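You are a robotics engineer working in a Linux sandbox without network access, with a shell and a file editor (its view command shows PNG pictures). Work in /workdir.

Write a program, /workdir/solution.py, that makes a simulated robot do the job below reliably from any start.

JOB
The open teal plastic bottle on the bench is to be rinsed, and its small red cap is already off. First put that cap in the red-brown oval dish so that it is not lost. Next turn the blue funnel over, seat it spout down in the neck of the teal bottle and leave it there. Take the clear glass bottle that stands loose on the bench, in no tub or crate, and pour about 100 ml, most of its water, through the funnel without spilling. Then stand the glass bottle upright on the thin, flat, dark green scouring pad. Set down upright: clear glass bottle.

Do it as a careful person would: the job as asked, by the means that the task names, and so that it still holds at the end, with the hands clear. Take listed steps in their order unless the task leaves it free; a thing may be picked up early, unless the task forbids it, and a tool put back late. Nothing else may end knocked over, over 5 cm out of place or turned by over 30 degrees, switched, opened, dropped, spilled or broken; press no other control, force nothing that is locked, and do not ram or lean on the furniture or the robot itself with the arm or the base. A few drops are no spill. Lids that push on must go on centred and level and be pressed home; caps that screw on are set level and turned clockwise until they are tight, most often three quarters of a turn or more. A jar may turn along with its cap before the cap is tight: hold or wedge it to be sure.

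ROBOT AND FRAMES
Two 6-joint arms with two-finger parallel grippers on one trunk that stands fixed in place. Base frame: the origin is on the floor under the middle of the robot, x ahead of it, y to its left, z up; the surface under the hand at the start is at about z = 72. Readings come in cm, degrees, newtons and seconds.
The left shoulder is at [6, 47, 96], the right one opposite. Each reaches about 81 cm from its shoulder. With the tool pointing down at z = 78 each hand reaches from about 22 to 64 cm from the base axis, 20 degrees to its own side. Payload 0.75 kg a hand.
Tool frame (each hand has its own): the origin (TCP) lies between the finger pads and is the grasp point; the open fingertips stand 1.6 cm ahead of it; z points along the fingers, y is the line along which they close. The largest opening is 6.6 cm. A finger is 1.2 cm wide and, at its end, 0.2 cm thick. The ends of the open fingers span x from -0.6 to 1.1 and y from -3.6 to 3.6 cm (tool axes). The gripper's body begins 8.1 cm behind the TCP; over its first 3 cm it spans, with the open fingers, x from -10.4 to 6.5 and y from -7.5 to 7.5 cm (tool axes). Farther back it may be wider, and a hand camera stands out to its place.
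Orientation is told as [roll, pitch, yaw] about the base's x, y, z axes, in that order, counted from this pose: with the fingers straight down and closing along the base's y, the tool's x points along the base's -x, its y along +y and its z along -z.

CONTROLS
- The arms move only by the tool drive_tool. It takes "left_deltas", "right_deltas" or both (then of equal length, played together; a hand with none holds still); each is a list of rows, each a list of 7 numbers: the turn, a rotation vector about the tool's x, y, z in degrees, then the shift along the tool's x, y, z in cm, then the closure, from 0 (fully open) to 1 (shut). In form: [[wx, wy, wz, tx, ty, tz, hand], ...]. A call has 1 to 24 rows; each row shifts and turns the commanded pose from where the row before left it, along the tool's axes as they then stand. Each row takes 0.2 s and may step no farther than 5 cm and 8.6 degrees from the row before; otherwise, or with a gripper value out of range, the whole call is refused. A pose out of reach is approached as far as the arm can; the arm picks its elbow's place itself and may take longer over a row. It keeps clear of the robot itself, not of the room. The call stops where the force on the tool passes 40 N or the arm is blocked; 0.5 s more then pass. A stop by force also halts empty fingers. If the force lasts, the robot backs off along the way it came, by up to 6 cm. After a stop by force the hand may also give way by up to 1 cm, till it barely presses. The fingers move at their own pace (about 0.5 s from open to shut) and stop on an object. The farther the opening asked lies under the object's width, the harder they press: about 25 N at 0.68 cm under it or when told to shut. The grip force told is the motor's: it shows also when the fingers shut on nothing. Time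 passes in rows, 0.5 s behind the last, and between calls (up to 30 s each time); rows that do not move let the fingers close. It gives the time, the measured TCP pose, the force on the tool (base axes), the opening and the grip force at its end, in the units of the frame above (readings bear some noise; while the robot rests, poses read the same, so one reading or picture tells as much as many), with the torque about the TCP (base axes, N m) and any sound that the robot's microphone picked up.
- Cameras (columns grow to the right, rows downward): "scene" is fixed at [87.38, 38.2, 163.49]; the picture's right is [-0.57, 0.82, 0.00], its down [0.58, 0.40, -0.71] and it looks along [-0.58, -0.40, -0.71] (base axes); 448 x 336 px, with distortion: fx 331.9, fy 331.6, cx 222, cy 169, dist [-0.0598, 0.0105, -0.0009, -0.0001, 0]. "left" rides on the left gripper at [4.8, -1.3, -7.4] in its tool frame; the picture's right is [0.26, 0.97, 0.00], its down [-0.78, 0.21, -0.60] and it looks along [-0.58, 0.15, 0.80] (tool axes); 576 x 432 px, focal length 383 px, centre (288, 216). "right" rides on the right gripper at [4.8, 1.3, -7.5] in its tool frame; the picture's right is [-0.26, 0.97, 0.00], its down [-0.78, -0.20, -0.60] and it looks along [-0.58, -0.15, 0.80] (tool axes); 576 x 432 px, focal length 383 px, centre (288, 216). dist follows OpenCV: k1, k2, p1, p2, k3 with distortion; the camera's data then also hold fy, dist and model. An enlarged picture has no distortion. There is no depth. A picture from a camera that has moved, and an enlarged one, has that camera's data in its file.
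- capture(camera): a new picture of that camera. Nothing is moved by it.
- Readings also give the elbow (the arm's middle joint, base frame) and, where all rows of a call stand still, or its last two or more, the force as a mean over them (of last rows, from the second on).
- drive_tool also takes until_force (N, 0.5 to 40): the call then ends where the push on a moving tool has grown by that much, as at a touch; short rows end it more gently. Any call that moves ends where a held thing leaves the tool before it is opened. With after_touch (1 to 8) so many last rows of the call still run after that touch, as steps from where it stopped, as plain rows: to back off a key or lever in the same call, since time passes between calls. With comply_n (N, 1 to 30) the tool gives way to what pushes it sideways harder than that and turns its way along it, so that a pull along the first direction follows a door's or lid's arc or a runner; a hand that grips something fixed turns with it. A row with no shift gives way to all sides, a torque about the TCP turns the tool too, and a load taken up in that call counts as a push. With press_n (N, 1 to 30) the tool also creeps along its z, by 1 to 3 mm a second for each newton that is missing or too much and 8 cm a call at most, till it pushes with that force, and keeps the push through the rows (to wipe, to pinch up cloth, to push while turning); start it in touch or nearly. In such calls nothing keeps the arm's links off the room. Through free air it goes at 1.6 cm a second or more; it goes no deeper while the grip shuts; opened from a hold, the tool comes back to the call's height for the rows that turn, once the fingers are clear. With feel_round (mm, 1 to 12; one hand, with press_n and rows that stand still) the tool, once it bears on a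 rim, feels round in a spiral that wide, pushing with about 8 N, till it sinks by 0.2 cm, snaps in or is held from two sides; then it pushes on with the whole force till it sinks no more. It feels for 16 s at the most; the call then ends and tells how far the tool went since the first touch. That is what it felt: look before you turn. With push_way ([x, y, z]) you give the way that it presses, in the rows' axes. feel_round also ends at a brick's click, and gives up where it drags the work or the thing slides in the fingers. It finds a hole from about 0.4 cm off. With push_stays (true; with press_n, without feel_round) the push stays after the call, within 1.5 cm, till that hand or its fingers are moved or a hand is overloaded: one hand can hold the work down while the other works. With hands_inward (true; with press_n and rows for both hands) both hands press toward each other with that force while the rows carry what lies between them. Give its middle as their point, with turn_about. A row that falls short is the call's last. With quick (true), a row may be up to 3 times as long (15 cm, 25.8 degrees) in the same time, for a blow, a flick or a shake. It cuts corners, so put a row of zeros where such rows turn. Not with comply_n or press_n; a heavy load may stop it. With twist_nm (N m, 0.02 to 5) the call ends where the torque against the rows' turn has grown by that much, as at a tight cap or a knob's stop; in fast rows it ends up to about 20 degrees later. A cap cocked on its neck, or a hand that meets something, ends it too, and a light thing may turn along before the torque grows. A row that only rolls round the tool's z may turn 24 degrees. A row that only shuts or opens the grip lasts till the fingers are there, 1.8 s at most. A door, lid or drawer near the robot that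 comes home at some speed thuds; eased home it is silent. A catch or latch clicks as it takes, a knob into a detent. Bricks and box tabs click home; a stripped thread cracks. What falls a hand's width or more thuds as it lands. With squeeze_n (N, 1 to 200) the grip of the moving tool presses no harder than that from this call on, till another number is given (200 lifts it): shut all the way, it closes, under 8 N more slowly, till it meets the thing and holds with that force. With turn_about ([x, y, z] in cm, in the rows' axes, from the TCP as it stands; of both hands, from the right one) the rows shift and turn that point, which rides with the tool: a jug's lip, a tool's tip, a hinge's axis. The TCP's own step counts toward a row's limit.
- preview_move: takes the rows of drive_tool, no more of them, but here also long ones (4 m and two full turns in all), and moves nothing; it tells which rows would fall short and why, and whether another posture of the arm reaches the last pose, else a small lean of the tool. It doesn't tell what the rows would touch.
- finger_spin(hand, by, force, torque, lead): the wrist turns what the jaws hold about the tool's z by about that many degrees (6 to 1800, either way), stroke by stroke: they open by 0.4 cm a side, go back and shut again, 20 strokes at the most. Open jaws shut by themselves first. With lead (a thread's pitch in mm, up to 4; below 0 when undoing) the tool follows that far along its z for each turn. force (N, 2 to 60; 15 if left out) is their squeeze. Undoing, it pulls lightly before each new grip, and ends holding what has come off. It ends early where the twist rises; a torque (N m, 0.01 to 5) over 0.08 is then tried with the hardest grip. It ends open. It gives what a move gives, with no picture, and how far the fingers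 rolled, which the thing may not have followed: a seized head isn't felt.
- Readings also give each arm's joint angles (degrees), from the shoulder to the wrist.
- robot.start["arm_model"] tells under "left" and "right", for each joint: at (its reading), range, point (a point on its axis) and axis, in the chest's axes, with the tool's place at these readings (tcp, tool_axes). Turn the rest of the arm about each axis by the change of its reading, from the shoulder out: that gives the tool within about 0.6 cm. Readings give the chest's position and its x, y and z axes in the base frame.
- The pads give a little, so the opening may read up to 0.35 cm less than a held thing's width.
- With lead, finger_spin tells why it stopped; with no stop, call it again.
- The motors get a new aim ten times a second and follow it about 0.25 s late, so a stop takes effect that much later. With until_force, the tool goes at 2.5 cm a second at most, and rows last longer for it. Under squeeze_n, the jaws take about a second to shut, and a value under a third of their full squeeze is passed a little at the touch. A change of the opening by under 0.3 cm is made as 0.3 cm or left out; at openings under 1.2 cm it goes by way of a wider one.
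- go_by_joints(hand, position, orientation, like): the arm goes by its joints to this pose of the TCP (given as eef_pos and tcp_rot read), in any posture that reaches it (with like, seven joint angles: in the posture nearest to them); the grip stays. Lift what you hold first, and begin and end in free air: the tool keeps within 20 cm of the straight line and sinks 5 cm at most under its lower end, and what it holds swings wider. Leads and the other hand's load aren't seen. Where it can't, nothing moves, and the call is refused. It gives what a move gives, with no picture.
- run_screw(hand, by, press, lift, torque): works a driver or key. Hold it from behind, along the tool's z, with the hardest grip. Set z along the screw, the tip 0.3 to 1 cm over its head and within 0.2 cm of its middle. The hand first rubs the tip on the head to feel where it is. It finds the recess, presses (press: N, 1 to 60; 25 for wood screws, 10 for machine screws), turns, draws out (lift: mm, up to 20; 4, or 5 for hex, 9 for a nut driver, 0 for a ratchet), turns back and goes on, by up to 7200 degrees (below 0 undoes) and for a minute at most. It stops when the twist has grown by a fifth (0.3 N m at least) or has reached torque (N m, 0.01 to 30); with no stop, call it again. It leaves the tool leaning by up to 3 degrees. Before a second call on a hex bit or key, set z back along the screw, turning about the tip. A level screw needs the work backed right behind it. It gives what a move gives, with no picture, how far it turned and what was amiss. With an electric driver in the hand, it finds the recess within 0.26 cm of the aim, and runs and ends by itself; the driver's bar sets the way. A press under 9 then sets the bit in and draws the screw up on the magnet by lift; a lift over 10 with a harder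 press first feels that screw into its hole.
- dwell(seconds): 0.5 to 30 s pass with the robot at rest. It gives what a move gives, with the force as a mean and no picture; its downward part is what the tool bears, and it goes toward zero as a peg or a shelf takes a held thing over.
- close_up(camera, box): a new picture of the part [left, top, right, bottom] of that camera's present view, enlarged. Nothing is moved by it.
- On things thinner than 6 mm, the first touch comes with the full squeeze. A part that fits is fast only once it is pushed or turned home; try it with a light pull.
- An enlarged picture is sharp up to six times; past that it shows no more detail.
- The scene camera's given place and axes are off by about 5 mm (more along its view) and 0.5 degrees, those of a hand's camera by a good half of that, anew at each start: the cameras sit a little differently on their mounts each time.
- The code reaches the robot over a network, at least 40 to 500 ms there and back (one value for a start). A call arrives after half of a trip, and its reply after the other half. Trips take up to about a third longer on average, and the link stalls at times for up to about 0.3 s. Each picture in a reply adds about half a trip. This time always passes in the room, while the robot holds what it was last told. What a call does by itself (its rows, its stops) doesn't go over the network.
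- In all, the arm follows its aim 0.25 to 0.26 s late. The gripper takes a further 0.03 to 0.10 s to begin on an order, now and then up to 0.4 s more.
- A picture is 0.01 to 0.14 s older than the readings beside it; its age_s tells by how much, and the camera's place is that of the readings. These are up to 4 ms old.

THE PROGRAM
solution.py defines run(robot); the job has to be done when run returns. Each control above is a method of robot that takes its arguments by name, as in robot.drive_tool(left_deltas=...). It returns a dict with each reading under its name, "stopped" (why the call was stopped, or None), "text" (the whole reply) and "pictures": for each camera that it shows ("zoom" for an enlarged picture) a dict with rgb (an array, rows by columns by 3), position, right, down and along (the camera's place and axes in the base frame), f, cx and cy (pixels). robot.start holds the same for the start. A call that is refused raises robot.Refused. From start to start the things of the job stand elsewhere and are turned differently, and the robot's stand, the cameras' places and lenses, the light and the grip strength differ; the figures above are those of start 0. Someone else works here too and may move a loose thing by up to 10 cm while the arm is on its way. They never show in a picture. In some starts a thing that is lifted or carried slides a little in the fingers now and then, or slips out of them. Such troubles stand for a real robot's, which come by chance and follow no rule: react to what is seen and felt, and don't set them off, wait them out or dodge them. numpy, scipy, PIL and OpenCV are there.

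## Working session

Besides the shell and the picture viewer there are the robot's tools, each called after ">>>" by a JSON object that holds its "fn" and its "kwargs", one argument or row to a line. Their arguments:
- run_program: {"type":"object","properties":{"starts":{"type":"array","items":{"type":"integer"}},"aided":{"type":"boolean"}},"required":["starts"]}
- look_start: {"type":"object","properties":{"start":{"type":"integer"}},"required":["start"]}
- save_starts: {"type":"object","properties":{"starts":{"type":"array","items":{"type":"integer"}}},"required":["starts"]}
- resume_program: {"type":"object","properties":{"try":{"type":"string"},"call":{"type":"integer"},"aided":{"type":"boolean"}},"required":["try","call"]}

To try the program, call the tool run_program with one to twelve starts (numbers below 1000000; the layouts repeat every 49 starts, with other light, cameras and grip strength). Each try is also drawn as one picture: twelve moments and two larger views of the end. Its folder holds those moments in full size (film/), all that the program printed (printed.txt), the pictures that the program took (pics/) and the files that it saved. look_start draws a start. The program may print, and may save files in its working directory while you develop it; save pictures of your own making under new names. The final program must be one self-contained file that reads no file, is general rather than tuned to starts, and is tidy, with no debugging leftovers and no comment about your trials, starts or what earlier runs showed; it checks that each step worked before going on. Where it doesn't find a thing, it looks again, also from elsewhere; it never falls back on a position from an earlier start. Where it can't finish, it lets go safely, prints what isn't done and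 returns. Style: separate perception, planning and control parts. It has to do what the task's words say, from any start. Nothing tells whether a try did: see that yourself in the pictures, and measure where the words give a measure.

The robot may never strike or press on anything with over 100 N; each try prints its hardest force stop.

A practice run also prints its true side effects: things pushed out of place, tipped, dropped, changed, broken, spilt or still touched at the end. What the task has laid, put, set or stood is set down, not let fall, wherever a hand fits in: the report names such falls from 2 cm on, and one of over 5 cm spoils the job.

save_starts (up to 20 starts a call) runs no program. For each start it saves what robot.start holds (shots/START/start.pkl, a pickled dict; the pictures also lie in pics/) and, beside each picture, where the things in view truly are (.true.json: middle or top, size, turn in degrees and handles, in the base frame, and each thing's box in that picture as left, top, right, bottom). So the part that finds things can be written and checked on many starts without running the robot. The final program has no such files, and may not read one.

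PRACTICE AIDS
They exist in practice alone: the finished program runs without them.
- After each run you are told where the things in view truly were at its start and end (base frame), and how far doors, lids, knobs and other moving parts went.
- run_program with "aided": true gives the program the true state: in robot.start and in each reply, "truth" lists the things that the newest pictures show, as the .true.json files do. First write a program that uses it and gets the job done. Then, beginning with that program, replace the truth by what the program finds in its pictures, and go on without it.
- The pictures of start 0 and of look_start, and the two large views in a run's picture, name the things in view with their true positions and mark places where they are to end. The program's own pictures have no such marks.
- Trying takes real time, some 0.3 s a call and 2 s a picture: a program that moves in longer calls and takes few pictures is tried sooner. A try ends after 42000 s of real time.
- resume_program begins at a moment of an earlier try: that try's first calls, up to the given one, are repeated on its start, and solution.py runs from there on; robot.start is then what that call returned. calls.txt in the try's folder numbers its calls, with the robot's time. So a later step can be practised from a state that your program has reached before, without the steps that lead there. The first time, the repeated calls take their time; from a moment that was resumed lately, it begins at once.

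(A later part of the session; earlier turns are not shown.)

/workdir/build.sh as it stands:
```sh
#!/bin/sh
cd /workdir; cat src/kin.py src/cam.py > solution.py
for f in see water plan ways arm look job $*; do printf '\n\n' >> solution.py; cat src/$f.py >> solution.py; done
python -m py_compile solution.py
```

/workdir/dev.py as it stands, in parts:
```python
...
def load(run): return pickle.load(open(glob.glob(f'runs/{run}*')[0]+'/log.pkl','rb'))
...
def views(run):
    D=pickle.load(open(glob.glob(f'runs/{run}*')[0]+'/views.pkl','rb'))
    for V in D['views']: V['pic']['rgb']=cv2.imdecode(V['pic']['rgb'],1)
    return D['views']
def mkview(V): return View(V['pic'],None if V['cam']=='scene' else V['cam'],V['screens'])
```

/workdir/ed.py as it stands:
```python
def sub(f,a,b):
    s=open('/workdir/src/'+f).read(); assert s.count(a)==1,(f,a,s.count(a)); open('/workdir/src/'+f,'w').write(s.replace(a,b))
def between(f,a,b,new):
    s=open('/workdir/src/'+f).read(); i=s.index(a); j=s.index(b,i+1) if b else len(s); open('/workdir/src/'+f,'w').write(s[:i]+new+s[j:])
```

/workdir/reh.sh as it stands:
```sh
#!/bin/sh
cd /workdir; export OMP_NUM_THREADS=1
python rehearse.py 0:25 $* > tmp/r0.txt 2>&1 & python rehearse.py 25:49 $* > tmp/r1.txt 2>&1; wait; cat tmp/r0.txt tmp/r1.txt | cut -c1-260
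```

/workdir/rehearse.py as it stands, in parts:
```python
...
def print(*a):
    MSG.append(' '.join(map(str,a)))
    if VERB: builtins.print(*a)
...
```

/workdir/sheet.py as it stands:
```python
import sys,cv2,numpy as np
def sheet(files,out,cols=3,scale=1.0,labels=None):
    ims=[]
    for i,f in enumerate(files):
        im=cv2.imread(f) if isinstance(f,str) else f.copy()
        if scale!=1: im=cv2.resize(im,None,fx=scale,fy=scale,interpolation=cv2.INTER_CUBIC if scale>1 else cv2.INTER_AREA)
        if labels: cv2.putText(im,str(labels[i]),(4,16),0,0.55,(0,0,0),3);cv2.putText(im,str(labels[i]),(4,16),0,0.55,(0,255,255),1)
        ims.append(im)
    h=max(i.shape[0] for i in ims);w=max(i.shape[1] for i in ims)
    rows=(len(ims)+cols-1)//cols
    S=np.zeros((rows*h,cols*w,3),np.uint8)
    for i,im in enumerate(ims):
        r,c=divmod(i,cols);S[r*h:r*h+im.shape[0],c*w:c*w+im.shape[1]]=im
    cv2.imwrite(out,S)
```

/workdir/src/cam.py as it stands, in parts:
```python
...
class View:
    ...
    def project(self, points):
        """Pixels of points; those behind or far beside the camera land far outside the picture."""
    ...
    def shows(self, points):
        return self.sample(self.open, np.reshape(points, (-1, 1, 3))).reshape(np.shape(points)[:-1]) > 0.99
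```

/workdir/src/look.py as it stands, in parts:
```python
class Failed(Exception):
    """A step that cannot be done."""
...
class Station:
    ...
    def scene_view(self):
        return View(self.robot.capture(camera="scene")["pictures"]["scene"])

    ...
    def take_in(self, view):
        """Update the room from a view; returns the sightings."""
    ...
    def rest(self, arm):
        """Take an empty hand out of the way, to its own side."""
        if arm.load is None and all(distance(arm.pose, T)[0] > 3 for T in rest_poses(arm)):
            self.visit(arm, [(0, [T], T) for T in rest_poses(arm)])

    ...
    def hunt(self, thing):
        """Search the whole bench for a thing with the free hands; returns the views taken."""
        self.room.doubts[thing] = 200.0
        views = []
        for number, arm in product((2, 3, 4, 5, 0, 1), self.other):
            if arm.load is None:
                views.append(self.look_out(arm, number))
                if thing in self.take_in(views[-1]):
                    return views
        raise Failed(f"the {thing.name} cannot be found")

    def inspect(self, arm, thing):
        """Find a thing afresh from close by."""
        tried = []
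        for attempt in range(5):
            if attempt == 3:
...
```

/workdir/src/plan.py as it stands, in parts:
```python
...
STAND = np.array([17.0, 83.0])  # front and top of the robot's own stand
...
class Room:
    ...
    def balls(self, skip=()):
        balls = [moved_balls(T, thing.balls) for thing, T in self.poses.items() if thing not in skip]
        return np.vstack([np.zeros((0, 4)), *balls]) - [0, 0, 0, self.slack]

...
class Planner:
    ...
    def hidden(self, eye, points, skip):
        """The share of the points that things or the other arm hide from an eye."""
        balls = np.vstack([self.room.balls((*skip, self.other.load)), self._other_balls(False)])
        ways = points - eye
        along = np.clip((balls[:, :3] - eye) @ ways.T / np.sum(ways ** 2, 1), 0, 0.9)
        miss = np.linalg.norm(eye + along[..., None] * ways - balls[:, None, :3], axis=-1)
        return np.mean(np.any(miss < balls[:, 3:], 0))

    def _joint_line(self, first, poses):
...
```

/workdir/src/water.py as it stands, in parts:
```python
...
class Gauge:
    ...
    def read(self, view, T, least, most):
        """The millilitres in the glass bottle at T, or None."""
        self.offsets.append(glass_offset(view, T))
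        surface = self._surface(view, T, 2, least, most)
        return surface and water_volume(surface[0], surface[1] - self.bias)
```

```bash
cd /workdir; cat runs/058_start367/printed.txt; cat runs/058_start367/trace.txt | cut -c1-220 | head -150; ls runs/058_start367 runs/058_start367/pics | head -100
```

```text
Giving up: the oval dish cannot be found.
The left arm stopped: stopped in row 5 (left hand): the force on the tool passed its limit
Not done: put the cap in the dish; seat the funnel in the teal bottle; pour 100 ml through
[0s c0] survey
  plan left 2.0 [ 44.  -5.  82.  -0. 108.  -2.] [46.  31.7 39.7 30.   3.7] 0.1s
  plan right 1.9 [ 46.   8.  66.   3. 110.  32.] [46.  28.6 39.7 31.4  3.7] 0.1s
  plan left 1.9 [ 12. -11.  89.  -0. 107.  -3.] [46.  45.7 39.7 32.2  3.7] 0.1s
  plan right 2.0 [ 21.  -4.  81.   3. 107.  36.] [46.  46.  39.7 33.2  3.7] 0.1s
  v3 c2 left spot funnel: [50.71 20.17 71.35] ax [-0.02 -0.04  1.  ] sup 0.79 vis 1.00 
  v3 c2 left spot oval dish: [29.05 13.4  71.45] ax [ 0.02 -0.06  1.  ] sup 0.77 vis 0.74 
  v3 c2 left spot scouring pad: [ 58.87 -17.    70.49] ax [-0.07  0.    1.  ] sup 0.99 vis 1.00 
  v4 c4 right spot teal bottle: [ 35.65 -10.96  71.81] ax [-0.06 -0.02  1.  ] sup 0.79 vis 0.85 
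  v4 c4 right spot glass bottle: [ 30.72 -37.64  71.85] ax [-0.02 -0.01  1.  ] sup 0.81 vis 0.66 
  v4 c4 right spot scouring pad: [ 56.95 -15.97  74.28] ax [-0.01  0.1   1.  ] sup 0.99 vis 1.00 
  v7 c9 scene spot teal bottle: [ 33.43 -11.96  71.91] ax [ 0.01 -0.    1.  ] sup 0.86 vis 1.00 
  v7 c9 scene spot glass bottle: [ 27.89 -38.46  71.98] ax [ 0. -0.  1.] sup 0.74 vis 1.00 
  v7 c9 scene spot funnel: [48.92 19.3  72.02] ax [0. 0. 1.] sup 0.91 vis 1.00 
  v7 c9 scene spot oval dish: [27.15 13.7  71.75] ax [-0. -0.  1.] sup 0.92 vis 1.00 
  v7 c9 scene spot red cap: [26.63  0.92 72.04] ax [ 0. -0.  1.] sup 0.99 vis 0.93 
  v7 c9 scene spot scouring pad: [ 55.74 -17.92  72.05] ax [-0.  0.  1.] sup 1.00 vis 1.00 
[14s c9] cap_into_dish
[14s c9] inspect left oval dish
  plan right 0.4 [  0. -11.  78.   0. 112.   0.] [22.3 46.  44.5 37.3 22.2] 0.0s
  plan left 0.9 [ 61. -20. 138.  -0.  47.   1.] [17.3 46.  19.4  8.4 23.6] 0.3s
  v8 c12 left spot teal bottle: [ 34.91 -12.25  71.43] ax [-0.02 -0.02  1.  ] sup 0.87 vis 0.79 
  v8 c12 left spot oval dish: [27.98 13.33 72.06] ax [-0.01 -0.03  1.  ] sup 0.91 vis 1.00 
  v8 c12 left spot red cap: [27.67  0.48 71.59] ax [-0.02  0.    1.  ] sup 0.83 vis 0.93 
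  v8 c12 left spot scouring pad: [ 58.04 -18.92  70.9 ] ax [-0.03  0.01  1.  ] sup 0.95 vis 1.00 
  plan left 1.0 [  0. -11.  78.   0. 112.   0.] [42.6 46.  44.5 37.3 14.2] 0.0s
  plan left 6.2 [ 66.  37.  76.   0.  67. 126.] [ 4.3 42.  11.   5.5 30.1] 2.6s
  plan right 21.4 [70. 29. 93. -9. 45. 31.] [ 3.  42.4 10.6  3.8 34.8] 0.9s
[31s c13] pick left red cap
[31s c13] inspect left red cap
  plan left 1.0 [ 64.  -1. 120.   4.  46. -13.] [15.7 46.  18.7  7.7 26.9] 0.3s
  v9 c15 left spot teal bottle: [ 34.6  -12.21  71.45] ax [-0.01 -0.03  1.  ] sup 0.85 vis 0.84 
  v9 c15 left spot glass bottle: [ 29.38 -39.51  70.87] ax [-0.01  0.    1.  ] sup 0.93 vis 1.00 
  v9 c15 left spot red cap: [27.46  0.42 71.49] ax [-0.01  0.    1.  ] sup 0.99 vis 1.00 
  v9 c15 left spot scouring pad: [ 56.72 -17.28  71.68] ax [-0.01  0.03  1.  ] sup 0.89 vis 0.59 
  plan left 5.9 [ 65.  39.  73.  -0.  68. 140.] [ 4.5 41.5 11.   6.  29.7] 2.6s
[50s c17] close_in left red cap   
  v10 c19 left track red cap: [27.99  0.19 72.08] ax [-0.01 -0.04  1.  ] sup 1.00 vis 1.00 
  v11 c22 left track red cap: [27.86  0.03 72.23] ax [-0.01 -0.06  1.  ] sup 1.00 vis 1.00 
  v12 c33 in hand red cap: height 2.37 slide 0.0 gap 3.46
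  plan left 3.7 [ 57.  21. 106.  -0.  54. 141.] [15.7 46.   9.3  7.7 21.5] 0.1s
  plan left 3.7 [ 57.  21. 106.  -0.  54. 141.] [15.7 46.   9.3  7.7 21.5] 0.1s
  v13 c35 in hand red cap: height 2.37 slide 0.0 gap 3.46
  v14 c36 left track oval dish: NONE
[76s c36] inspect left oval dish
  plan left 0.7 [ 81.  18.  91. -15.  65.  71.] [14.6 43.8 18.5  7.6 37. ] 0.3s
  v16 c39 scene spot teal bottle: [ 33.42 -12.05  71.87] ax [ 0.01 -0.    1.  ] sup 0.86 vis 1.00 
  v16 c39 scene spot glass bottle: [ 27.89 -38.47  71.98] ax [ 0. -0.  1.] sup 0.72 vis 1.00 
  v16 c39 scene spot funnel: [48.93 19.31 72.02] ax [0. 0. 1.] sup 0.94 vis 1.00 
  v16 c39 scene spot oval dish: [20.92 10.79 71.8 ] ax [ 0. -0.  1.] sup 0.89 vis 1.00 
  v16 c39 scene spot scouring pad: [ 55.77 -17.81  72.18] ax [-0.  0.  1.] sup 0.99 vis 1.00 
  plan left 0.2 [ 99.  15.  84. -14.  76.  72.] [25.9 42.1 24.9 13.9 42. ] 0.2s
  v17 c41 left spot teal bottle: [ 36.15 -13.13  72.6 ] ax [-0. -0.  1.] sup 0.81 vis 0.60 
  v18 c42 scene spot teal bottle: [ 33.41 -11.99  71.89] ax [ 0.01 -0.    1.  ] sup 0.85 vis 1.00 
  v18 c42 scene spot glass bottle: [ 27.89 -38.45  71.98] ax [ 0. -0.  1.] sup 0.76 vis 1.00 
  v18 c42 scene spot funnel: [48.91 19.31 72.02] ax [0. 0. 1.] sup 0.88 vis 1.00 
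  v18 c42 scene spot oval dish: [20.95 10.87 71.88] ax [ 0. -0.  1.] sup 0.88 vis 1.00 
  v18 c42 scene spot scouring pad: [ 55.76 -17.83  72.17] ax [-0.  0.  1.] sup 0.99 vis 1.00 
  plan left 0.5 [102.  -7. 111. -11.  65.  46.] [25.8 46.  24.9 13.9 38.3] 0.2s
  v19 c44 left spot glass bottle: [ 32.42 -42.58  70.74] ax [-0.02 -0.04  1.  ] sup 0.86 vis 0.65 
[90s c44] hunt oval dish
  plan right 2.6 [47. -5. 82. -0. 93.  2.] [15.5 29.8 40.  30.9 32.7] 0.0s
  v20 c46 right spot teal bottle: [ 35.71 -10.97  72.17] ax [-0.05 -0.02  1.  ] sup 0.96 vis 0.64 
  v20 c46 right spot scouring pad: [ 56.93 -16.35  74.98] ax [-0.01  0.07  1.  ] sup 0.98 vis 1.00 
  plan right 0.4 [ 46. -31. 105.   1. 111.  16.] [18.4 35.1 39.7 28.7 38.5] 0.1s
  v21 c48 right spot glass bottle: [ 30.53 -37.38  72.25] ax [-0.07 -0.04  1.  ] sup 0.47 vis 1.00 
  v21 c48 right spot scouring pad: [ 55.82 -16.17  75.55] ax [-0.01  0.03  1.  ] sup 0.99 vis 1.00 
  plan right 2.5 [ 35. -14.  91.  -3.  93.  20.] [17.8 37.3 40.  32.  30.3] 0.0s
  v22 c50 right spot scouring pad: [ 56.94 -17.25  74.65] ax [-0.03  0.06  1.  ] sup 0.96 vis 0.84 
  plan right 0.7 [ 68.  11.  62.   3. 111.  39.] [17.6 15.3 39.7 28.7 38.9] 0.1s
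  v23 c52 right spot glass bottle: [ 30.67 -36.92  71.16] ax [-0.06  0.04  1.  ] sup 0.69 vis 1.00 
  v23 c52 right spot funnel: [50.5  23.52 71.98] ax [-0.03 -0.    1.  ] sup 0.79 vis 0.71 
  v23 c52 right spot scouring pad: [ 57.17 -14.54  73.07] ax [-0.03  0.05  1.  ] sup 0.84 vis 0.84 
  plan right 0.2 [ 46.   8.  66.   3. 110.  32.] [13.9 29.5 39.7 31.4 27.4] 0.1s
  v24 c54 right spot teal bottle: [ 35.54 -10.96  71.85] ax [-0.05 -0.02  1.  ] sup 0.80 vis 0.85 
  v24 c54 right spot glass bottle: [ 30.66 -37.66  71.89] ax [-0.02 -0.    1.  ] sup 0.72 vis 0.64 
  v24 c54 right spot scouring pad: [ 56.9  -15.94  74.26] ax [-0.01  0.1   1.  ] sup 0.97 vis 1.00 
  plan right 0.3 [ 21.  -4.  81.   3. 107.  36.] [17.2 44.9 39.7 33.2 23.7] 0.1s
Giving up: the oval dish cannot be found.
[113s c56] set_down left 
  plan right 0.4 [  0. -11.  78.   0. 112.   0.] [22.3 46.  44.5 37.3 22.2] 0.0s
  v26 c58 in hand red cap: height 2.37 slide 0.0 gap 3.46
  plan left 9.9 [65. 41. 72. -0. 67. 53.] [ 4.3 41.6  8.4  8.7 27.6] 0.1s
  v27 c60 in hand red cap: height 2.37 slide 0.0 gap 3.46
STOP 77 stopped in row 5 (left hand): the force on the tool passed its limit at 46  ('left', [28.01, -0.24, 73.46], [2.2, -5.2, 1.2], [65.1, 51.1, 0.0, 72.9, -0.3, 55.6, 53.2])
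The left arm stopped: stopped in row 5 (left hand): the force on the tool passed its limit at 46 N (the readings are from after the stop); the commanded pose is now the measured one.
[143s c77] recover 
  v28 c80 scene spot teal bottle: [ 33.34 -11.93  71.87] ax [ 0.01 -0.    1.  ] sup 0.77 vis 1.00 
  v28 c80 scene spot glass bottle: [ 27.88 -38.5   71.98] ax [ 0. -0.  1.] sup 0.74 vis 1.00 
  v28 c80 scene spot funnel: [48.9  19.31 71.98] ax [0. 0. 1.] sup 0.92 vis 1.00 
  v28 c80 scene spot oval dish: [20.95 10.86 71.88] ax [ 0. -0.  1.] sup 0.88 vis 1.00 
  v28 c80 scene spot scouring pad: [ 55.77 -17.82  72.16] ax [-0.  0.  1.] sup 0.99 vis 1.00 
[147s c80] set_down left 
  v29 c81 in hand red cap: height 2.37 slide 0.0 gap 3.44
  SINK left 3.13 foot z 71.1 z/Fz 79.2/2 79.0/5 78.2/3 77.3/6 76.4/5 75.7/5 74.8/4 74.0/5 73.5/5 73.5/12 73.5/18 73.5/1
[166s c93] let_go left    
Not done: put the cap in the dish; seat the funnel in the teal bottle; pour 100 ml through the funnel; stand the glass bottle on the pad.
runs/058_start367:
calls.txt
film
film.png
pics
printed.txt
solution.py
trace.txt
views.pkl

runs/058_start367/pics:
000_left.json
000_left.png
000_right.json
000_right.png
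000_scene.json
000_scene.png
002_left.json
002_left.png
005_right.json
005_right.png
007_left.json
007_left.png
010_right.json
010_right.png
011_scene.json
011_scene.png
015_left.json
015_left.png
020_left.json
020_left.png
025_left.json
025_left.png
029_left.json
029_left.png
042_left.json
042_left.png
045_left.json
045_left.png
046_left.json
046_left.png
049_left.json
049_left.png
050_scene.json
050_scene.png
052_left.json
052_left.png
053_scene.json
053_scene.png
055_left.json
055_left.png
058_right.json
058_right.png
060_right.json
060_right.png
063_right.json
063_right.png
065_right.json
065_right.png
068_right.json
068_right.png
070_right.json
070_right.png
073_left.json
073_left.png
075_left.json
075_left.png
099_scene.json
099_scene.png
100_left.json
100_left.png
```

View /workdir/runs/058_start367/film.png

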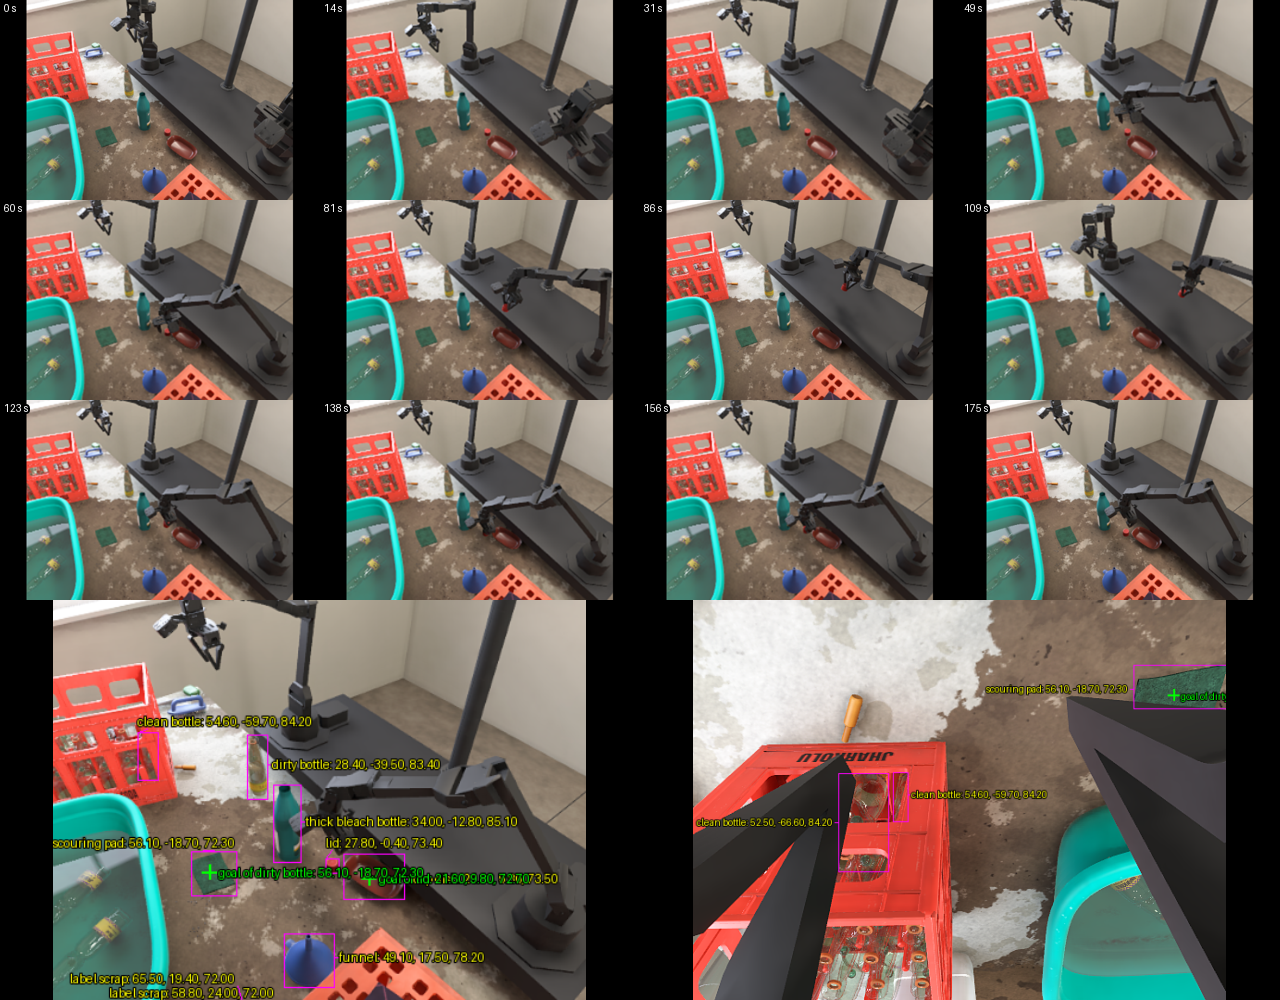

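```bash
cd /workdir && cat multi.py | head -40; python multi.py 3 0.8 exp 058_start367:14,15,17,19,20,23
```

```text
# usage: multi.py cols scale plain|fit RUN:ids RUN:ids ...
from dev import *
ims=[];labs=[]
for a in sys.argv[4:]:
    run,ids=a.split(':'); Vs=views(run)
    for i in map(int,ids.split(',')):
        V=Vs[i]; ims.append(overlay(mkview(V),[] if sys.argv[3]=='plain' else [(BYNAME[n],T if T is not None else E) for _,n,T,_,E in V['seen'] if (T is not None or E is not None and sys.argv[3]=='exp') and n in BYNAME],shade=False)); labs.append(f"{run[-3:]} {i} {V['cam']}")
sheet(ims,'tmp/a.png',int(sys.argv[1]),float(sys.argv[2]),labs)
```

View /workdir/tmp/a.png

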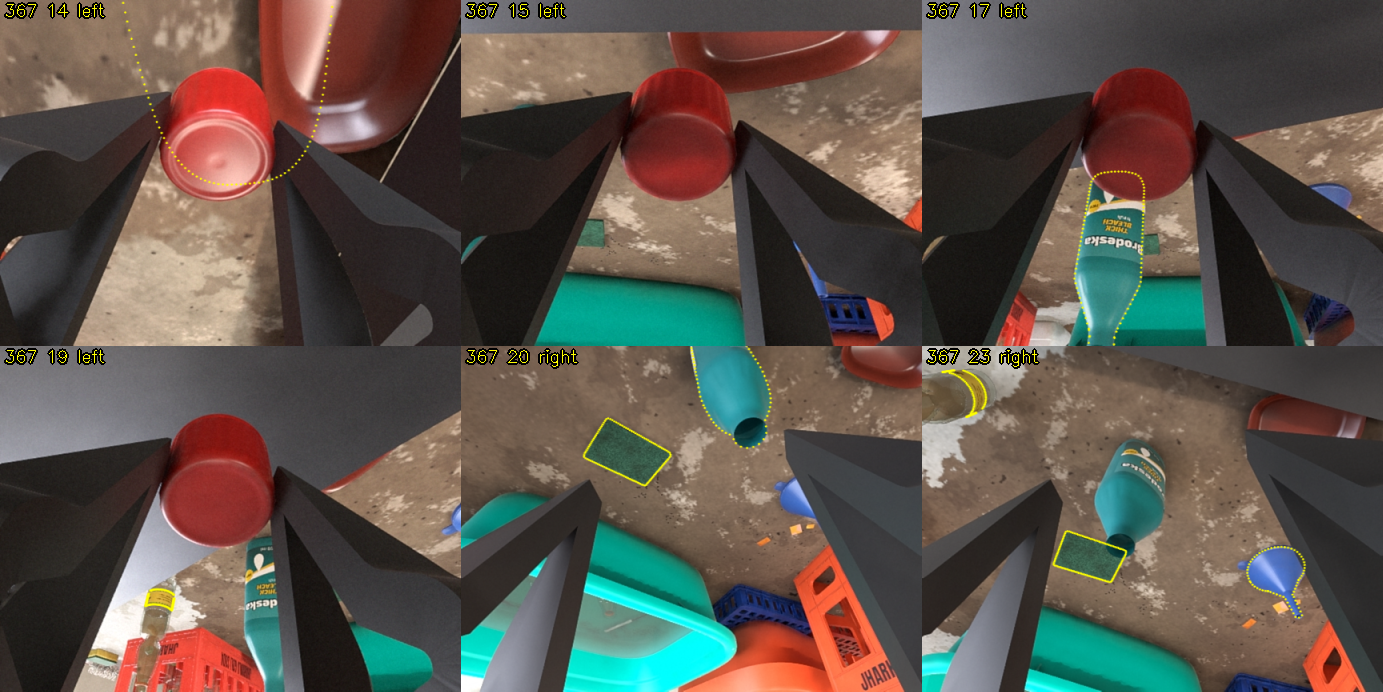

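```bash
cd /workdir && cat > t_stand.py <<'EOF'
from dev import *
Vs=views('058_start367'); ims=[]
for i in (14,15,17,19,23,16):
    v=mkview(Vs[i]); im=v.rgb.copy()
    for (x,z,c) in ((17,83,(255,255,0)),(20,72,(0,255,255))):
        P=np.c_[np.full(200,x),np.linspace(-60,60,200),np.full(200,z)]
        for u,w in v.project(P):
            if 0<=u<v.width and 0<=w<v.height: cv2.circle(im,(int(u),int(w)),1,c,-1)
    ims.append(cv2.resize(im,(576,432)))
sheet(ims,'tmp/a.png',3,0.8,[str(i) for i in range(6)])
EOF
python t_stand.py; cat dev.py | head -40; sed -n 1,200p rehearse.py
```

```text
import pickle,json,sys,glob,os
for _f in ('kin','cam','see','water','plan','ways','arm'): exec(open(f'/workdir/src/{_f}.py').read())
from sheet import sheet
np.set_printoptions(precision=2,suppress=True,linewidth=170)
def rectify(v,base,z0,z1,half,ppc=40,axis=UP,grid=True):
    base=np.array(base,float); side=unit(np.cross(base-v.eye,axis))
    zs=np.arange(z1,z0,-1/ppc); ys=np.arange(-half,half,1/ppc)
    G=base+zs[:,None,None]*axis+ys[None,:,None]*side
    uv=v.project(G).astype(np.float32)
    im=cv2.remap(np.ascontiguousarray(v.rgb[...,::-1]),uv[...,0],uv[...,1],cv2.INTER_CUBIC)
    if grid:
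        for z in range(int(np.ceil(z0)),int(z1)+1):
            r=int(round((z1-z)*ppc)); cv2.putText(im,str(z),(0,r+4),0,.4,(255,255,0),1)
            for y in range(-int(half),int(half)+1): cv2.circle(im,(int(round((y+half)*ppc)),r),1,(0,0,255) if y==0 else (255,255,0),-1)
    return im
def logview(l):
    return View(l['pic'],screens=[apply(l['T'],b) for b in finger_bodies(l['gap'])] if l['cam']!='scene' else ())
def overlay(v,items,scale=1,shade=True):
    im=np.ascontiguousarray(v.rgb[...,::-1]).copy()
    if shade:
        e=cv2.morphologyEx(v.open,cv2.MORPH_GRADIENT,np.ones((2,2),np.uint8))>0; im[e]=(255,0,255)
    im=cv2.resize(im,None,fx=scale,fy=scale,interpolation=cv2.INTER_CUBIC)
    for thing,T in items:
        for p in [thing.patch]:
            for u in v.project(p.outline(T,v.eye,120)[0]):
                u=(u+0.5)*scale-0.5
                if abs(u).max()<5000: cv2.circle(im,(int(round(u[0]*16)),int(round(u[1]*16))),12,(0,255,255),-1,cv2.LINE_AA,4)
    return im
def load(run): return pickle.load(open(glob.glob(f'runs/{run}*')[0]+'/log.pkl','rb'))
def runpic(run,name):
    d=glob.glob(f'runs/{run}*')[0]; p=json.load(open(f'{d}/pics/{name}.json')); p['rgb']=cv2.imread(f'{d}/pics/{name}.png')[...,::-1]; return p
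BYNAME={t.name:t for t in list(globals().values()) if isinstance(t,Thing)}
def views(run):
    D=pickle.load(open(glob.glob(f'runs/{run}*')[0]+'/views.pkl','rb'))
    for V in D['views']: V['pic']['rgb']=cv2.imdecode(V['pic']['rgb'],1)
    return D['views']
def mkview(V): return View(V['pic'],None if V['cam']=='scene' else V['cam'],V['screens'])
# offline kinematic rehearsal: rehearse.py LAYOUTS|all [v] [seed=N] [move] [err]
import pickle,sys,time,builtins
for _f in ('kin','cam','see','water','plan','ways','arm','look','job'): exec(compile(open(f'/workdir/src/{_f}.py').read(),_f,'exec'))
np.set_printoptions(precision=1,suppress=True,linewidth=170)
def PROBE(*a): pass
LAY=pickle.load(open('tmp/lay2.pkl','rb'))
for s,n,p in ((21,'oval dish',(33,20)),(22,'scouring pad',(66,-13.6)),(27,'glass bottle',(30,-35)),(30,'glass bottle',(33,-30)),(41,'scouring pad',(56,-8.6)),(44,'funnel',(55,12)),(44,'glass bottle',(35,-35))): LAY[s].setdefault(n,pose(about_z(90.),[*p,72]))
for _a in sys.argv:
    if _a.startswith('put='): _s,_n,_x,_y=_a[4:].split(','); LAY[int(_s)][next(k for k in LAY[int(_s)] if k.startswith(_n))][:2,3]=float(_x),float(_y)
START=pickle.load(open('shots/0/start.pkl','rb'))
BLACK=np.zeros((432,576,3),np.uint8)
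class Refused(Exception): pass
GRIPS={CAP:(2.55,3.5),FUNNEL:(8.7,1.5),GLASS:(7.8,5.3)}
class Fake:
    Refused=Refused
    def __init__(s,lay,rng,move):
        s.start=START; s.rng=rng; s.t=0; s.n=0
        s.world={t:lay[t.name].copy() for t in THINGS}
        class D: start=START
        s.arms={k:Arm(D,k) for k in ('left','right')}
        for a in s.arms.values(): a.command=a.pose.copy()
        pad=s.world[PAD][:2,3]
        taken=np.zeros(Room.CELLS.shape[:2],np.uint8); s.low=taken.copy()
        for poly,m in (([(6.5,91.9),(-17.2,100),(-27.4,66.6),(-3.7,58.5)],taken),([(-5,-35.5),(-14,-75),(20,-80),(25,-41)],taken),([(12,-26),(12,28),(50,28),(50,-26)],s.low)):
            P=(np.array(poly)+pad-Room.CELLS[0,0,:2])/2; cv2.fillPoly(m,[np.round(P[:,::-1]).astype(np.int32)],1)
        s.taken=taken|s.low; s.room=Room(); s.room.set_clutter(taken); s.room.poses=s.world
        s.worst=np.full(5,99.); s.where=['']*5; s.short=0; s.lift=(0,''); s.seated=False; s.water=124.; s.skip=(); s.move=move; s.log=[]
    def reply(s):
        r={'time':s.t,'stopped':None,'text':''}
        for k,a in s.arms.items():
            r[k+'_eef_pos']=a.pose[:3,3]; r[k+'_tcp_rot']=Rotation.from_matrix(a.pose[:3,:3]@TOOL_DOWN).as_euler('xyz',degrees=True)
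            q=np.zeros(7); q[Kinematics.JOINTS]=a.q; r[k+'_joint angles']=q; r[k+'_finger_gap']=a.gap
        return r
    def drive_tool(s,left_deltas=None,right_deltas=None,**o):
        k='left' if left_deltas else 'right'; a=s.arms[k]; b=s.arms['right' if left_deltas else 'left']; s.n+=1; qs=[]; stop=None; short=False
        for row in left_deltas or right_deltas:
            if np.linalg.norm(row[:3])>8.6 or np.linalg.norm(row[3:6])>5: raise Refused('row too long')
            a.command=a.command@pose(from_rotvec(row[:3]),row[3:6]); s.t+=0.2
            q=a.kin.nearest(a.command,a.q,margin=-1.0)
            if q is None: s.short+=1; a.command=a.pose.copy(); short=True; qs.append(a.q); break
            if a.load and q[1]+Arm.PLAY[1]<a.q[1]-0.3:
                M=a.kin.burden(a.q,a.load.mass-(124-s.water)/1000*(a.load is GLASS))
                if M>s.lift[0]: s.lift=(M,k[0]+':'+STEP[0])
            qn=np.clip(a.q,q-Arm.PLAY,q+Arm.PLAY); Tn=a.kin.forward(qn)
            if not (a.load and (Tn@a.hold)[2,3]<71.7 and Tn[2,3]<a.pose[2,3]): a.q,a.pose=qn,Tn
            want=6.6*(1-row[6])
            if a.load is None and row[6]==1.0:
                for t,(h,w) in GRIPS.items():
                    if np.linalg.norm(apply(s.world[t],h*UP)-a.pose[:3,3])<1.9: a.load,a.hold,a.width=t,inverse(a.pose)@s.world[t],w
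            if a.load:
                s.world[a.load]=a.pose@a.hold
                if a.load is GLASS and lean(s.world[GLASS])>85:
                    up=s.world[GLASS][2,:3]; s.water=min(s.water,max(water_volume(up,up@OUTFLOW)+5,s.water-4))
                if want>a.width+0.2:
                    T=s.world[a.load]
                    if a.load is FUNNEL and T[2,2]<0: s.seated=True; s.world[FUNNEL]=s.world[BOTTLE]@SEAT
                    else: s.world[a.load]=pose(np.eye(3),[*T[:2,3],72.4])
                    s.log.append((k,a.load.name)); a.load=None
            a.gap=a.width if a.load else want; qs.append(a.q)
        tcp=a.pose[:3,3]
        skip=[t for t,(h,w) in GRIPS.items() if min(np.linalg.norm(apply(s.world[t],h*UP)-a.kin.forward(q)[:3,3]) for q in qs)<8]
        if a.load is CAP or CAP in skip and distance(s.world[CAP],s.world[DISH])[0]<4: skip.append(DISH)
        if (a.load is FUNNEL or FUNNEL in skip) and s.world[FUNNEL][2,2]<-0.9: skip.append(BOTTLE)
        g=Planner(a,b,s.room).gaps(np.array(qs),skip+[PAD])
        for i in range(5):
            if g[i]<s.worst[i]: s.worst[i]=g[i]; s.where[i]=f'{k[0]}:{STEP[0]}'
        s.t+=0.5
        if s.move and s.n>=s.move[1] and all(x.load is not s.move[0] for x in s.arms.values()) and not (s.seated and s.move[0] is FUNNEL):
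            t=s.move[0]; s.move=None
            for _ in range(200):
                d=about_z(s.rng.uniform(0,360))[:,0]*s.rng.uniform(4,10); T=shifted(s.world[t],d); B=moved_balls(T,t.balls); O=s.room.balls([t]+([FUNNEL] if t is BOTTLE and s.seated else []))
                A=[arm_balls(x,x.q[None]) for x in s.arms.values()]; O=np.vstack([O]+[np.c_[c[0],r] for c,r in A])
                if (cdist(B[:,:3],O[:,:3])-O[:,3]-B[:,3:]).min()>2 and T[0,3]>23 and T[0,3]<s.world[PAD][0,3]+2 and s.room.clutter_gap(T[None,:3,3]).min()>12:
                    s.world[t]=T
                    if t is BOTTLE and s.seated: s.world[FUNNEL]=T@SEAT
                    if t is DISH and distance(s.world[CAP],shifted(T,-d))[0]<4: s.world[CAP]=shifted(s.world[CAP],d)
                    s.log.append(('moved',t.name,s.n,d[:2].round(1).tolist())); break
        r=s.reply(); r['stopped']=stop; r['text']='out of reach'*short; return r
    def capture(s,camera):
        if camera=='scene': return {'pictures':{'scene':START['pictures']['scene']}}
        a=s.arms[camera]; F=a.pose@a.mount
        return {'pictures':{camera:dict(rgb=BLACK,position=F[:3,3],right=F[:3,0],down=F[:3,1],along=F[:3,2],f=383,cx=288,cy=216)}}
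    def close_up(s,camera,box): return {'pictures':{'zoom':START['pictures']['scene']}}
    def sight(s,view,thing):
        T=s.world[thing]; P=thing.patch.outline(T,view.eye,40)[0]
        balls=s.room.balls([thing,PAD]+([DISH] if thing is CAP else []))
        for a in s.arms.values():
            if view.hand is None or a.side!=view.hand.side: c,r=arm_balls(a,a.q[None],False); balls=np.vstack([balls,np.c_[c[0],r*0.8]])
        ways=P-view.eye; al=np.clip((balls[:,:3]-view.eye)@ways.T/np.sum(ways**2,1),0,0.97)
        hid=np.any(np.linalg.norm(view.eye+al[...,None]*ways-balls[:,None,:3],axis=-1)<balls[:,3:]*0.9,0); sh=view.shows(P)
        return Sighting(shifted(T,s.rng.normal(0,0.05,3)),view,0.95*np.sum(sh&~hid)/max(sh.sum(),1),sh.mean())
R=[None]; STEP=['']
def spot(view,thing,places):
    a=R[0].sight(view,thing)
    return a if a.support>0.65 and a.in_view>0.55 and a.T[2,3]<74 and np.linalg.norm(places-a.T[:3,3],axis=1).min()<2 and (view.hand or R[0].rng.random()<0.7) else None
def track(view,thing,T,spread,turns=None,tilt=4.0):
    a=R[0].sight(view,thing)
    return a if a.support>0.5 and a.in_view>0.12 and distance(a.T,T)[0]<1.5*spread and (view.hand or R[0].rng.random()<0.5) else None
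def slide_seen(view,thing,T,gap): return 0.0
def cap_in_dish(view,dish):
    a=R[0].sight(view,CAP); return a if a.in_view>0.8 and distance(a.T,dish)[0]<4 else None
def find_clutter(views,cells,poses): return R[0].taken|(cells[...,0]>max(T[0,3] for T in poses.values())+10)
Gauge.calibrate=lambda s,*a: 124.
Gauge.read=lambda s,*a: R[0].water
VERB='v' in sys.argv
def _trace(cls,name):
    f=getattr(cls,name)
    def g(self,*a,**k):
        old=STEP[0]; STEP[0]=name+''.join('/'+getattr(x,'thing',x).name.split()[0] for x in a if isinstance(x,(Thing,Errand)))
        if VERB: builtins.print(f'[{R[0].t:.0f}s c{R[0].n}]',name,*[getattr(x,'side',getattr(x,'name','')) for x in a])
        try: return f(self,*a,**k)
        finally: STEP[0]=old
    setattr(cls,name,g)
for _n in ('survey','hunt','inspect','pick','close_in','cap_into_dish','seat_funnel','pour','stand_glass','line_up','recover','set_down','hand_over','rest','back_away','tip'):
    if _n!='tip' or not VERB: _trace(Job,_n)
_choose=Planner.choose; DEPTH=[0]
def _ch(self,options,skip=(),*a,**k):
    DEPTH[0]+=1; p=_choose(self,options,skip,*a,**k); DEPTH[0]-=1
    if VERB and (not DEPTH[0] or 'vv' in sys.argv): builtins.print('  '*DEPTH[0],' plan',self.arm.side,*(p and (round(float(p.cost),1),np.round(p.path[-1]),np.round(self.gaps(p.path[-1],skip),1)) or [None]))
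    return p
Planner.choose=_ch
COSTS=[]
def _log(name):
    f=getattr(Planner,name)
    def g(self,e):
        p=f(self,e)
        if not DEPTH[0]: COSTS.append((name[5]+self.arm.side[0]+e.target.name[:2],p.cost if p else 99))
        return p
    setattr(Planner,name,g)
_log('plan_pick'); _log('plan_carry')
MSG=[]
def print(*a):
    MSG.append(' '.join(map(str,a)))
    if VERB: builtins.print(*a)
if __name__=='__main__':
  seed=next((int(a[5:]) for a in sys.argv if a.startswith('seed=')),0); bad=0
  for s in (range(49) if sys.argv[1]=='all' else range(*map(int,sys.argv[1].split(':'))) if ':' in sys.argv[1] else map(int,sys.argv[1].split(','))):
    rng=np.random.default_rng(s+1000*seed); MSG.clear(); COSTS.clear(); t0=time.time()
    mv=None
    if 'move' in sys.argv:
        th=[CAP,DISH,FUNNEL,BOTTLE,GLASS,PAD][rng.integers(6)]; mv=(th,int(rng.uniform(*{CAP:(3,12),DISH:(3,25),FUNNEL:(3,45),BOTTLE:(3,62),GLASS:(3,100),PAD:(3,170)}[th])))
    r=R[0]=Fake(LAY[s],rng,mv); run(r)
    ok=MSG[-1]=='The job is done.'; bad+=not ok
    notes=[m for m in MSG[:-1] if not m.startswith('About')]
    tight=[f'{n} {g:.1f} {w}' for n,g,w,lim in zip(('things','arm','bench','stand','clutter'),r.worst,r.where,(1.0,2,-1,0.5,2)) if g<lim and (w!='r:tip' or g<0)]
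    if r.lift[0]>11.2: tight.append('LIFT %.1f %s'%r.lift)
    if 'costs' in sys.argv: builtins.print(s,*[f'{k} {v:.0f}' for k,v in dict(COSTS).items()])
    if not ok or notes or tight or r.short or 'q' not in sys.argv:
        builtins.print(f"{s:2d} {'ok ' if ok else 'BAD'} {r.t:.0f}s {''.join(l[0][0] for l in r.log)} {'short %d'%r.short if r.short else ''}",'; '.join(tight),*notes[:3],*[l for l in r.log if l[0]=='moved'],f'({time.time()-t0:.0f})',flush=True)
  builtins.print('bad',bad)
```

View /workdir/tmp/a.png

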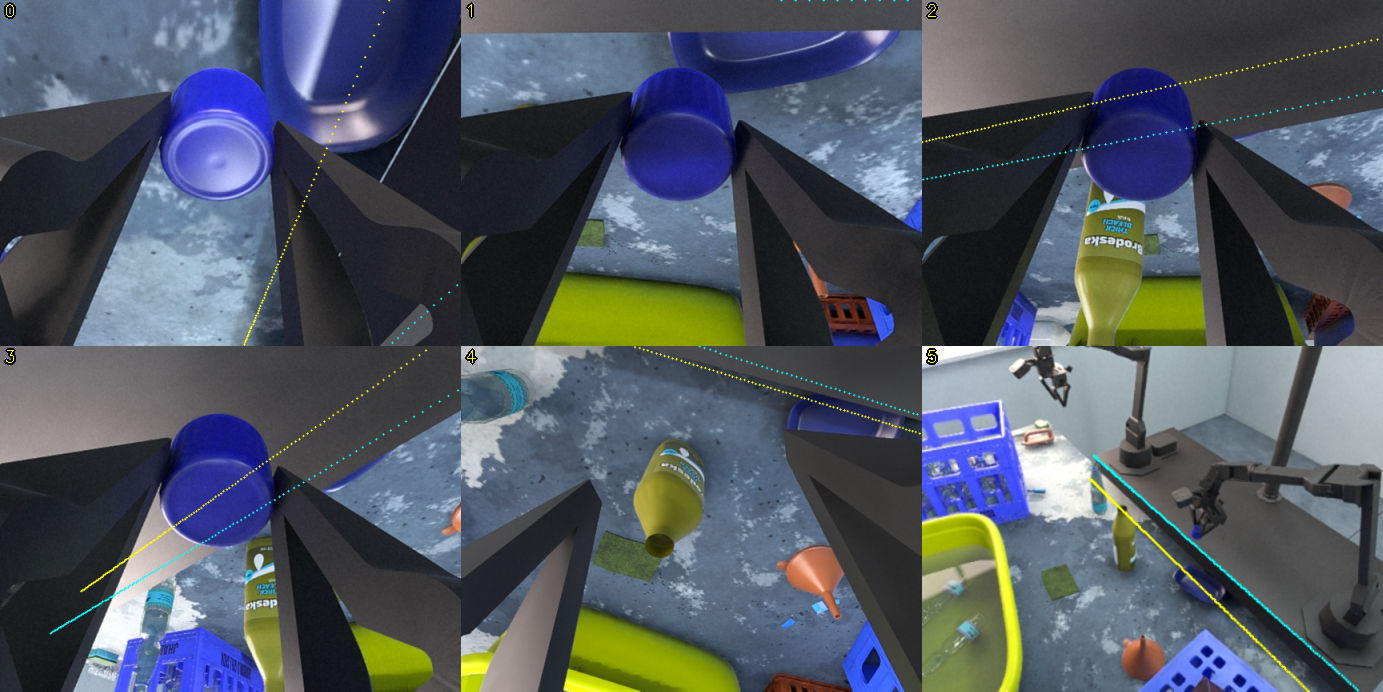

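```bash
cd /workdir && cat > tmp/e.py <<'EOF'
from ed import *
sub('plan.py','''        """The share of the points that things or the other arm hide from an eye."""''',
 '''        """The share of the points that things, the other arm or the stand hide from an eye."""''')
sub('plan.py','''        return np.mean(np.any(miss < balls[:, 3:], 0))
''','''        to_stand_top = np.clip((STAND[1] - eye[2]) / np.minimum(ways[:, 2], -0.01), 0, 1)
        return np.mean(np.any(miss < balls[:, 3:], 0) | (eye[0] + to_stand_top * ways[:, 0] < STAND[0] + 2))
''')
sub('look.py','''        """Search the whole bench for a thing with the free hands; returns the views taken."""''',
'''        """Search the whole bench for a thing with the free hands, and last with the scene camera; returns the views taken."""''')
sub('look.py','''                    return views
        raise Failed(f"the {thing.name} cannot be found")
''','''                    return views
        for arm in self.other:
            self.rest(arm)
        if thing not in self.take_in(self.scene_view()):
            raise Failed(f"the {thing.name} cannot be found")
        return views
''')
s=open('rehearse.py').read()
s=s.replace("axis=-1)<balls[:,3:]*0.9,0); sh=view.shows(P)","axis=-1)<balls[:,3:]*0.9,0)|(view.eye[0]+np.clip((83-view.eye[2])/np.minimum(ways[:,2],-.01),0,1)*ways[:,0]<18); sh=view.shows(P)")
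s=s.replace("and T[0,3]>23 and","and (B[:,0]-B[:,3]).min()>16.3 and")
open('rehearse.py','w').write(s)
EOF
PYTHONPATH=. python tmp/e.py && export OMP_NUM_THREADS=1 && python - <<'EOF'
import pickle,numpy as np
L=pickle.load(open('/workdir/tmp/lay2.pkl','rb'))
it=L.items() if isinstance(L,dict) else enumerate(L)
rows={}
for s,l in it:
    for n,T in l.items(): rows.setdefault(n,[]).append((round(T[0,3],1),round(T[1,3],1),s))
for n,r in rows.items(): print(n,[(float(a),float(b),c) for a,b,c in sorted(r)[:8]])
EOF
python rehearse.py 24 put=24,oval,21.6,9.8
```

```text
teal bottle [(28.7, -10.6, 7), (29.3, -8.5, 23), (30.6, -9.9, 39), (31.2, -11.7, 19), (32.5, -11.0, 9), (33.3, -14.2, 2), (33.4, -11.8, 17), (33.7, -12.4, 24)]
glass bottle [(22.3, -28.2, 8), (23.7, -31.2, 14), (26.8, -47.1, 39), (27.1, -25.7, 2), (28.5, -30.1, 6), (28.8, -38.7, 24), (29.3, -24.8, 12), (29.6, -30.8, 31)]
funnel [(42.1, 23.4, 41), (45.3, 14.1, 20), (46.0, 26.9, 11), (46.0, 35.8, 5), (46.2, 11.9, 43), (46.6, 5.6, 39), (46.7, 8.0, 17), (46.9, 1.9, 9)]
oval dish [(22.0, 21.0, 39), (22.2, 32.7, 41), (23.1, 22.8, 32), (24.0, 18.9, 25), (24.3, 29.7, 27), (24.3, 38.8, 29), (24.9, 9.5, 17), (24.9, 18.3, 20)]
red cap [(25.9, 10.2, 41), (26.4, -0.5, 39), (26.5, 9.3, 18), (26.6, 0.2, 24), (27.0, 0.0, 17), (27.0, 10.0, 8), (27.0, 10.0, 32), (29.8, 10.6, 33)]
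scouring pad [(55.0, -9.4, 18), (55.7, -19.0, 39), (55.9, -17.8, 24), (56.1, -18.7, 17), (56.1, -8.6, 8), (56.1, -8.6, 32), (59.1, -8.0, 33), (59.2, -13.5, 19)]
24 ok  418s llr   (16)
bad 0
```

```bash
cd /workdir && export OMP_NUM_THREADS=1 && cat > t_near.sh <<'EOF'
#!/bin/sh
cd /workdir; export OMP_NUM_THREADS=1
( for a in "24 put=24,oval,21.6,12" "17 put=17,oval,21.6,10" "39 put=39,red,20,-2" "41 put=41,red,19.5,10" "24 put=24,red,20.5,0" "8 put=8,red,21,8" "18 put=18,red,19,9" "7 put=7,teal,21.5,-10"; do echo "$a: $(python rehearse.py $a | head -1)"; done ) > tmp/r0.txt 2>&1 &
( for a in "23 put=23,teal,21.5,-8" "39 put=39,teal,22,-12" "8 put=8,glass,20.5,-28" "14 put=14,glass,20.5,-36" "2 put=2,glass,20.5,-22" "39 put=39,glass,20.5,-47" "6 put=6,glass,21,-32" "19 put=19,teal,23,-14"; do echo "$a: $(python rehearse.py $a | head -1)"; done ) > tmp/r1.txt 2>&1; wait; cat tmp/r0.txt tmp/r1.txt | cut -c1-330
EOF
chmod +x t_near.sh; timeout 570 ./t_near.sh
```

```text
Exception ignored on flushing sys.stdout:
BrokenPipeError: [Errno 32] Broken pipe
24 put=24,oval,21.6,12: 24 ok  412s llr   (17)
Exception ignored on flushing sys.stdout:
BrokenPipeError: [Errno 32] Broken pipe
17 put=17,oval,21.6,10: 17 ok  385s llr   (15)
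Exception ignored on flushing sys.stdout:
BrokenPipeError: [Errno 32] Broken pipe
39 put=39,red,20,-2: 39 ok  408s llr  things 0.6 l:close_in/red (13)
Exception ignored on flushing sys.stdout:
BrokenPipeError: [Errno 32] Broken pipe
41 put=41,red,19.5,10: 41 ok  388s llr  stand 0.2 l:cap_into_dish (11)
Exception ignored on flushing sys.stdout:
BrokenPipeError: [Errno 32] Broken pipe
24 put=24,red,20.5,0: 24 ok  410s llr   (16)
Exception ignored on flushing sys.stdout:
BrokenPipeError: [Errno 32] Broken pipe
8 put=8,red,21,8:  8 ok  410s llr   (19)
Exception ignored on flushing sys.stdout:
BrokenPipeError: [Errno 32] Broken pipe
18 put=18,red,19,9: 18 ok  369s llr  stand -0.1 l:pick/red (12)
Exception ignored on flushing sys.stdout:
BrokenPipeError: [Errno 32] Broken pipe
7 put=7,teal,21.5,-10:  7 ok  407s llr   (15)
23 put=23,teal,21.5,-8: 23 ok  382s llr   (16)
39 put=39,teal,22,-12: 39 ok  410s llr   (17)
Exception ignored on flushing sys.stdout:
BrokenPipeError: [Errno 32] Broken pipe
8 put=8,glass,20.5,-28:  8 ok  410s llr  stand 0.3 r:line_up/glass (19)
Exception ignored on flushing sys.stdout:
BrokenPipeError: [Errno 32] Broken pipe
14 put=14,glass,20.5,-36: 14 ok  414s llr  stand 0.2 r:line_up/glass (20)
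Exception ignored on flushing sys.stdout:
BrokenPipeError: [Errno 32] Broken pipe
2 put=2,glass,20.5,-22:  2 ok  399s llr  things 0.6 r:pick/glass; stand 0.2 r:close_in/glass (15)
39 put=39,glass,20.5,-47: 39 BAD 255s ll   Trying again: there is no way to bring the glass bottle to the funnel. Trying again: there is no way to bring the glass bottle to the funnel. Trying again: there is no way to bring the glass bottle to the funnel. (61)
6 put=6,glass,21,-32:  6 ok  399s llr   (23)
19 put=19,teal,23,-14: 19 ok  395s llr   (15)
```

```bash
cd /workdir && mkdir -p old/v16 && cp src/{kin,cam,see,water,plan,ways,arm,look,job}.py old/v16/ && ./build.sh hook && awk 'length>130{print FILENAME": "FNR": "length}' src/{kin,cam,see,water,plan,ways,arm,look,job}.py; (nohup ./reh.sh q move seed=7 > tmp/reh7.txt 2>&1 &) ; python t_end.py 058_start347 058_start396 058_start358 058_start359 058_start360 058_start361 058_start362 058_start363 058_start364 058_start365 058_start366 2>&1 | tail -30; cat t_end.py
```

```text
from dev import *
import glob,re
ims=[];labs=[]
for run in sorted(sum([glob.glob(f'runs/{a}*') for a in sys.argv[1:]],[])):
    try: VV=views(run[5:])
    except Exception: continue
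    E=[v for v in VV if v.get('tag')=='end']; m=re.findall(r'PROBE upright.*left ([\d.]+)',open(run+'/trace.txt').read())
    if not E or not m: continue
    V=E[0]; v=mkview(V); s=track(v,GLASS,V['glass'],3.0)
    if s is None: print(run,'none'); continue
    T=s.T
    wall=near_wall(v,T,2.5,np.arange(3.6,-0.2,-0.02),np.arange(-1.3,1.3,0.01))
    rgb=v.sample(v.smooth,apply(T,wall)); im=np.clip(rgb*150/rgb[40:].mean(),0,255).astype(np.uint8)[...,::-1].copy()
    for ml in (10,20,30,40): y=int((3.6-0.7-ml/19.6)*50); cv2.putText(im,f'{ml}',(8,y+4),0,.35,(255,255,0),1); cv2.line(im,(0,y),(7,y),(255,255,0))
    y=int((3.6-0.7-float(m[-1])/19.6)*50); cv2.line(im,(240,y),(260,y),(0,0,255),2)
    ims.append(im); labs.append(f'{run[14:]} gauge {m[-1]}')
sheet(ims,'tmp/a.png',4,1.1,labs)
```

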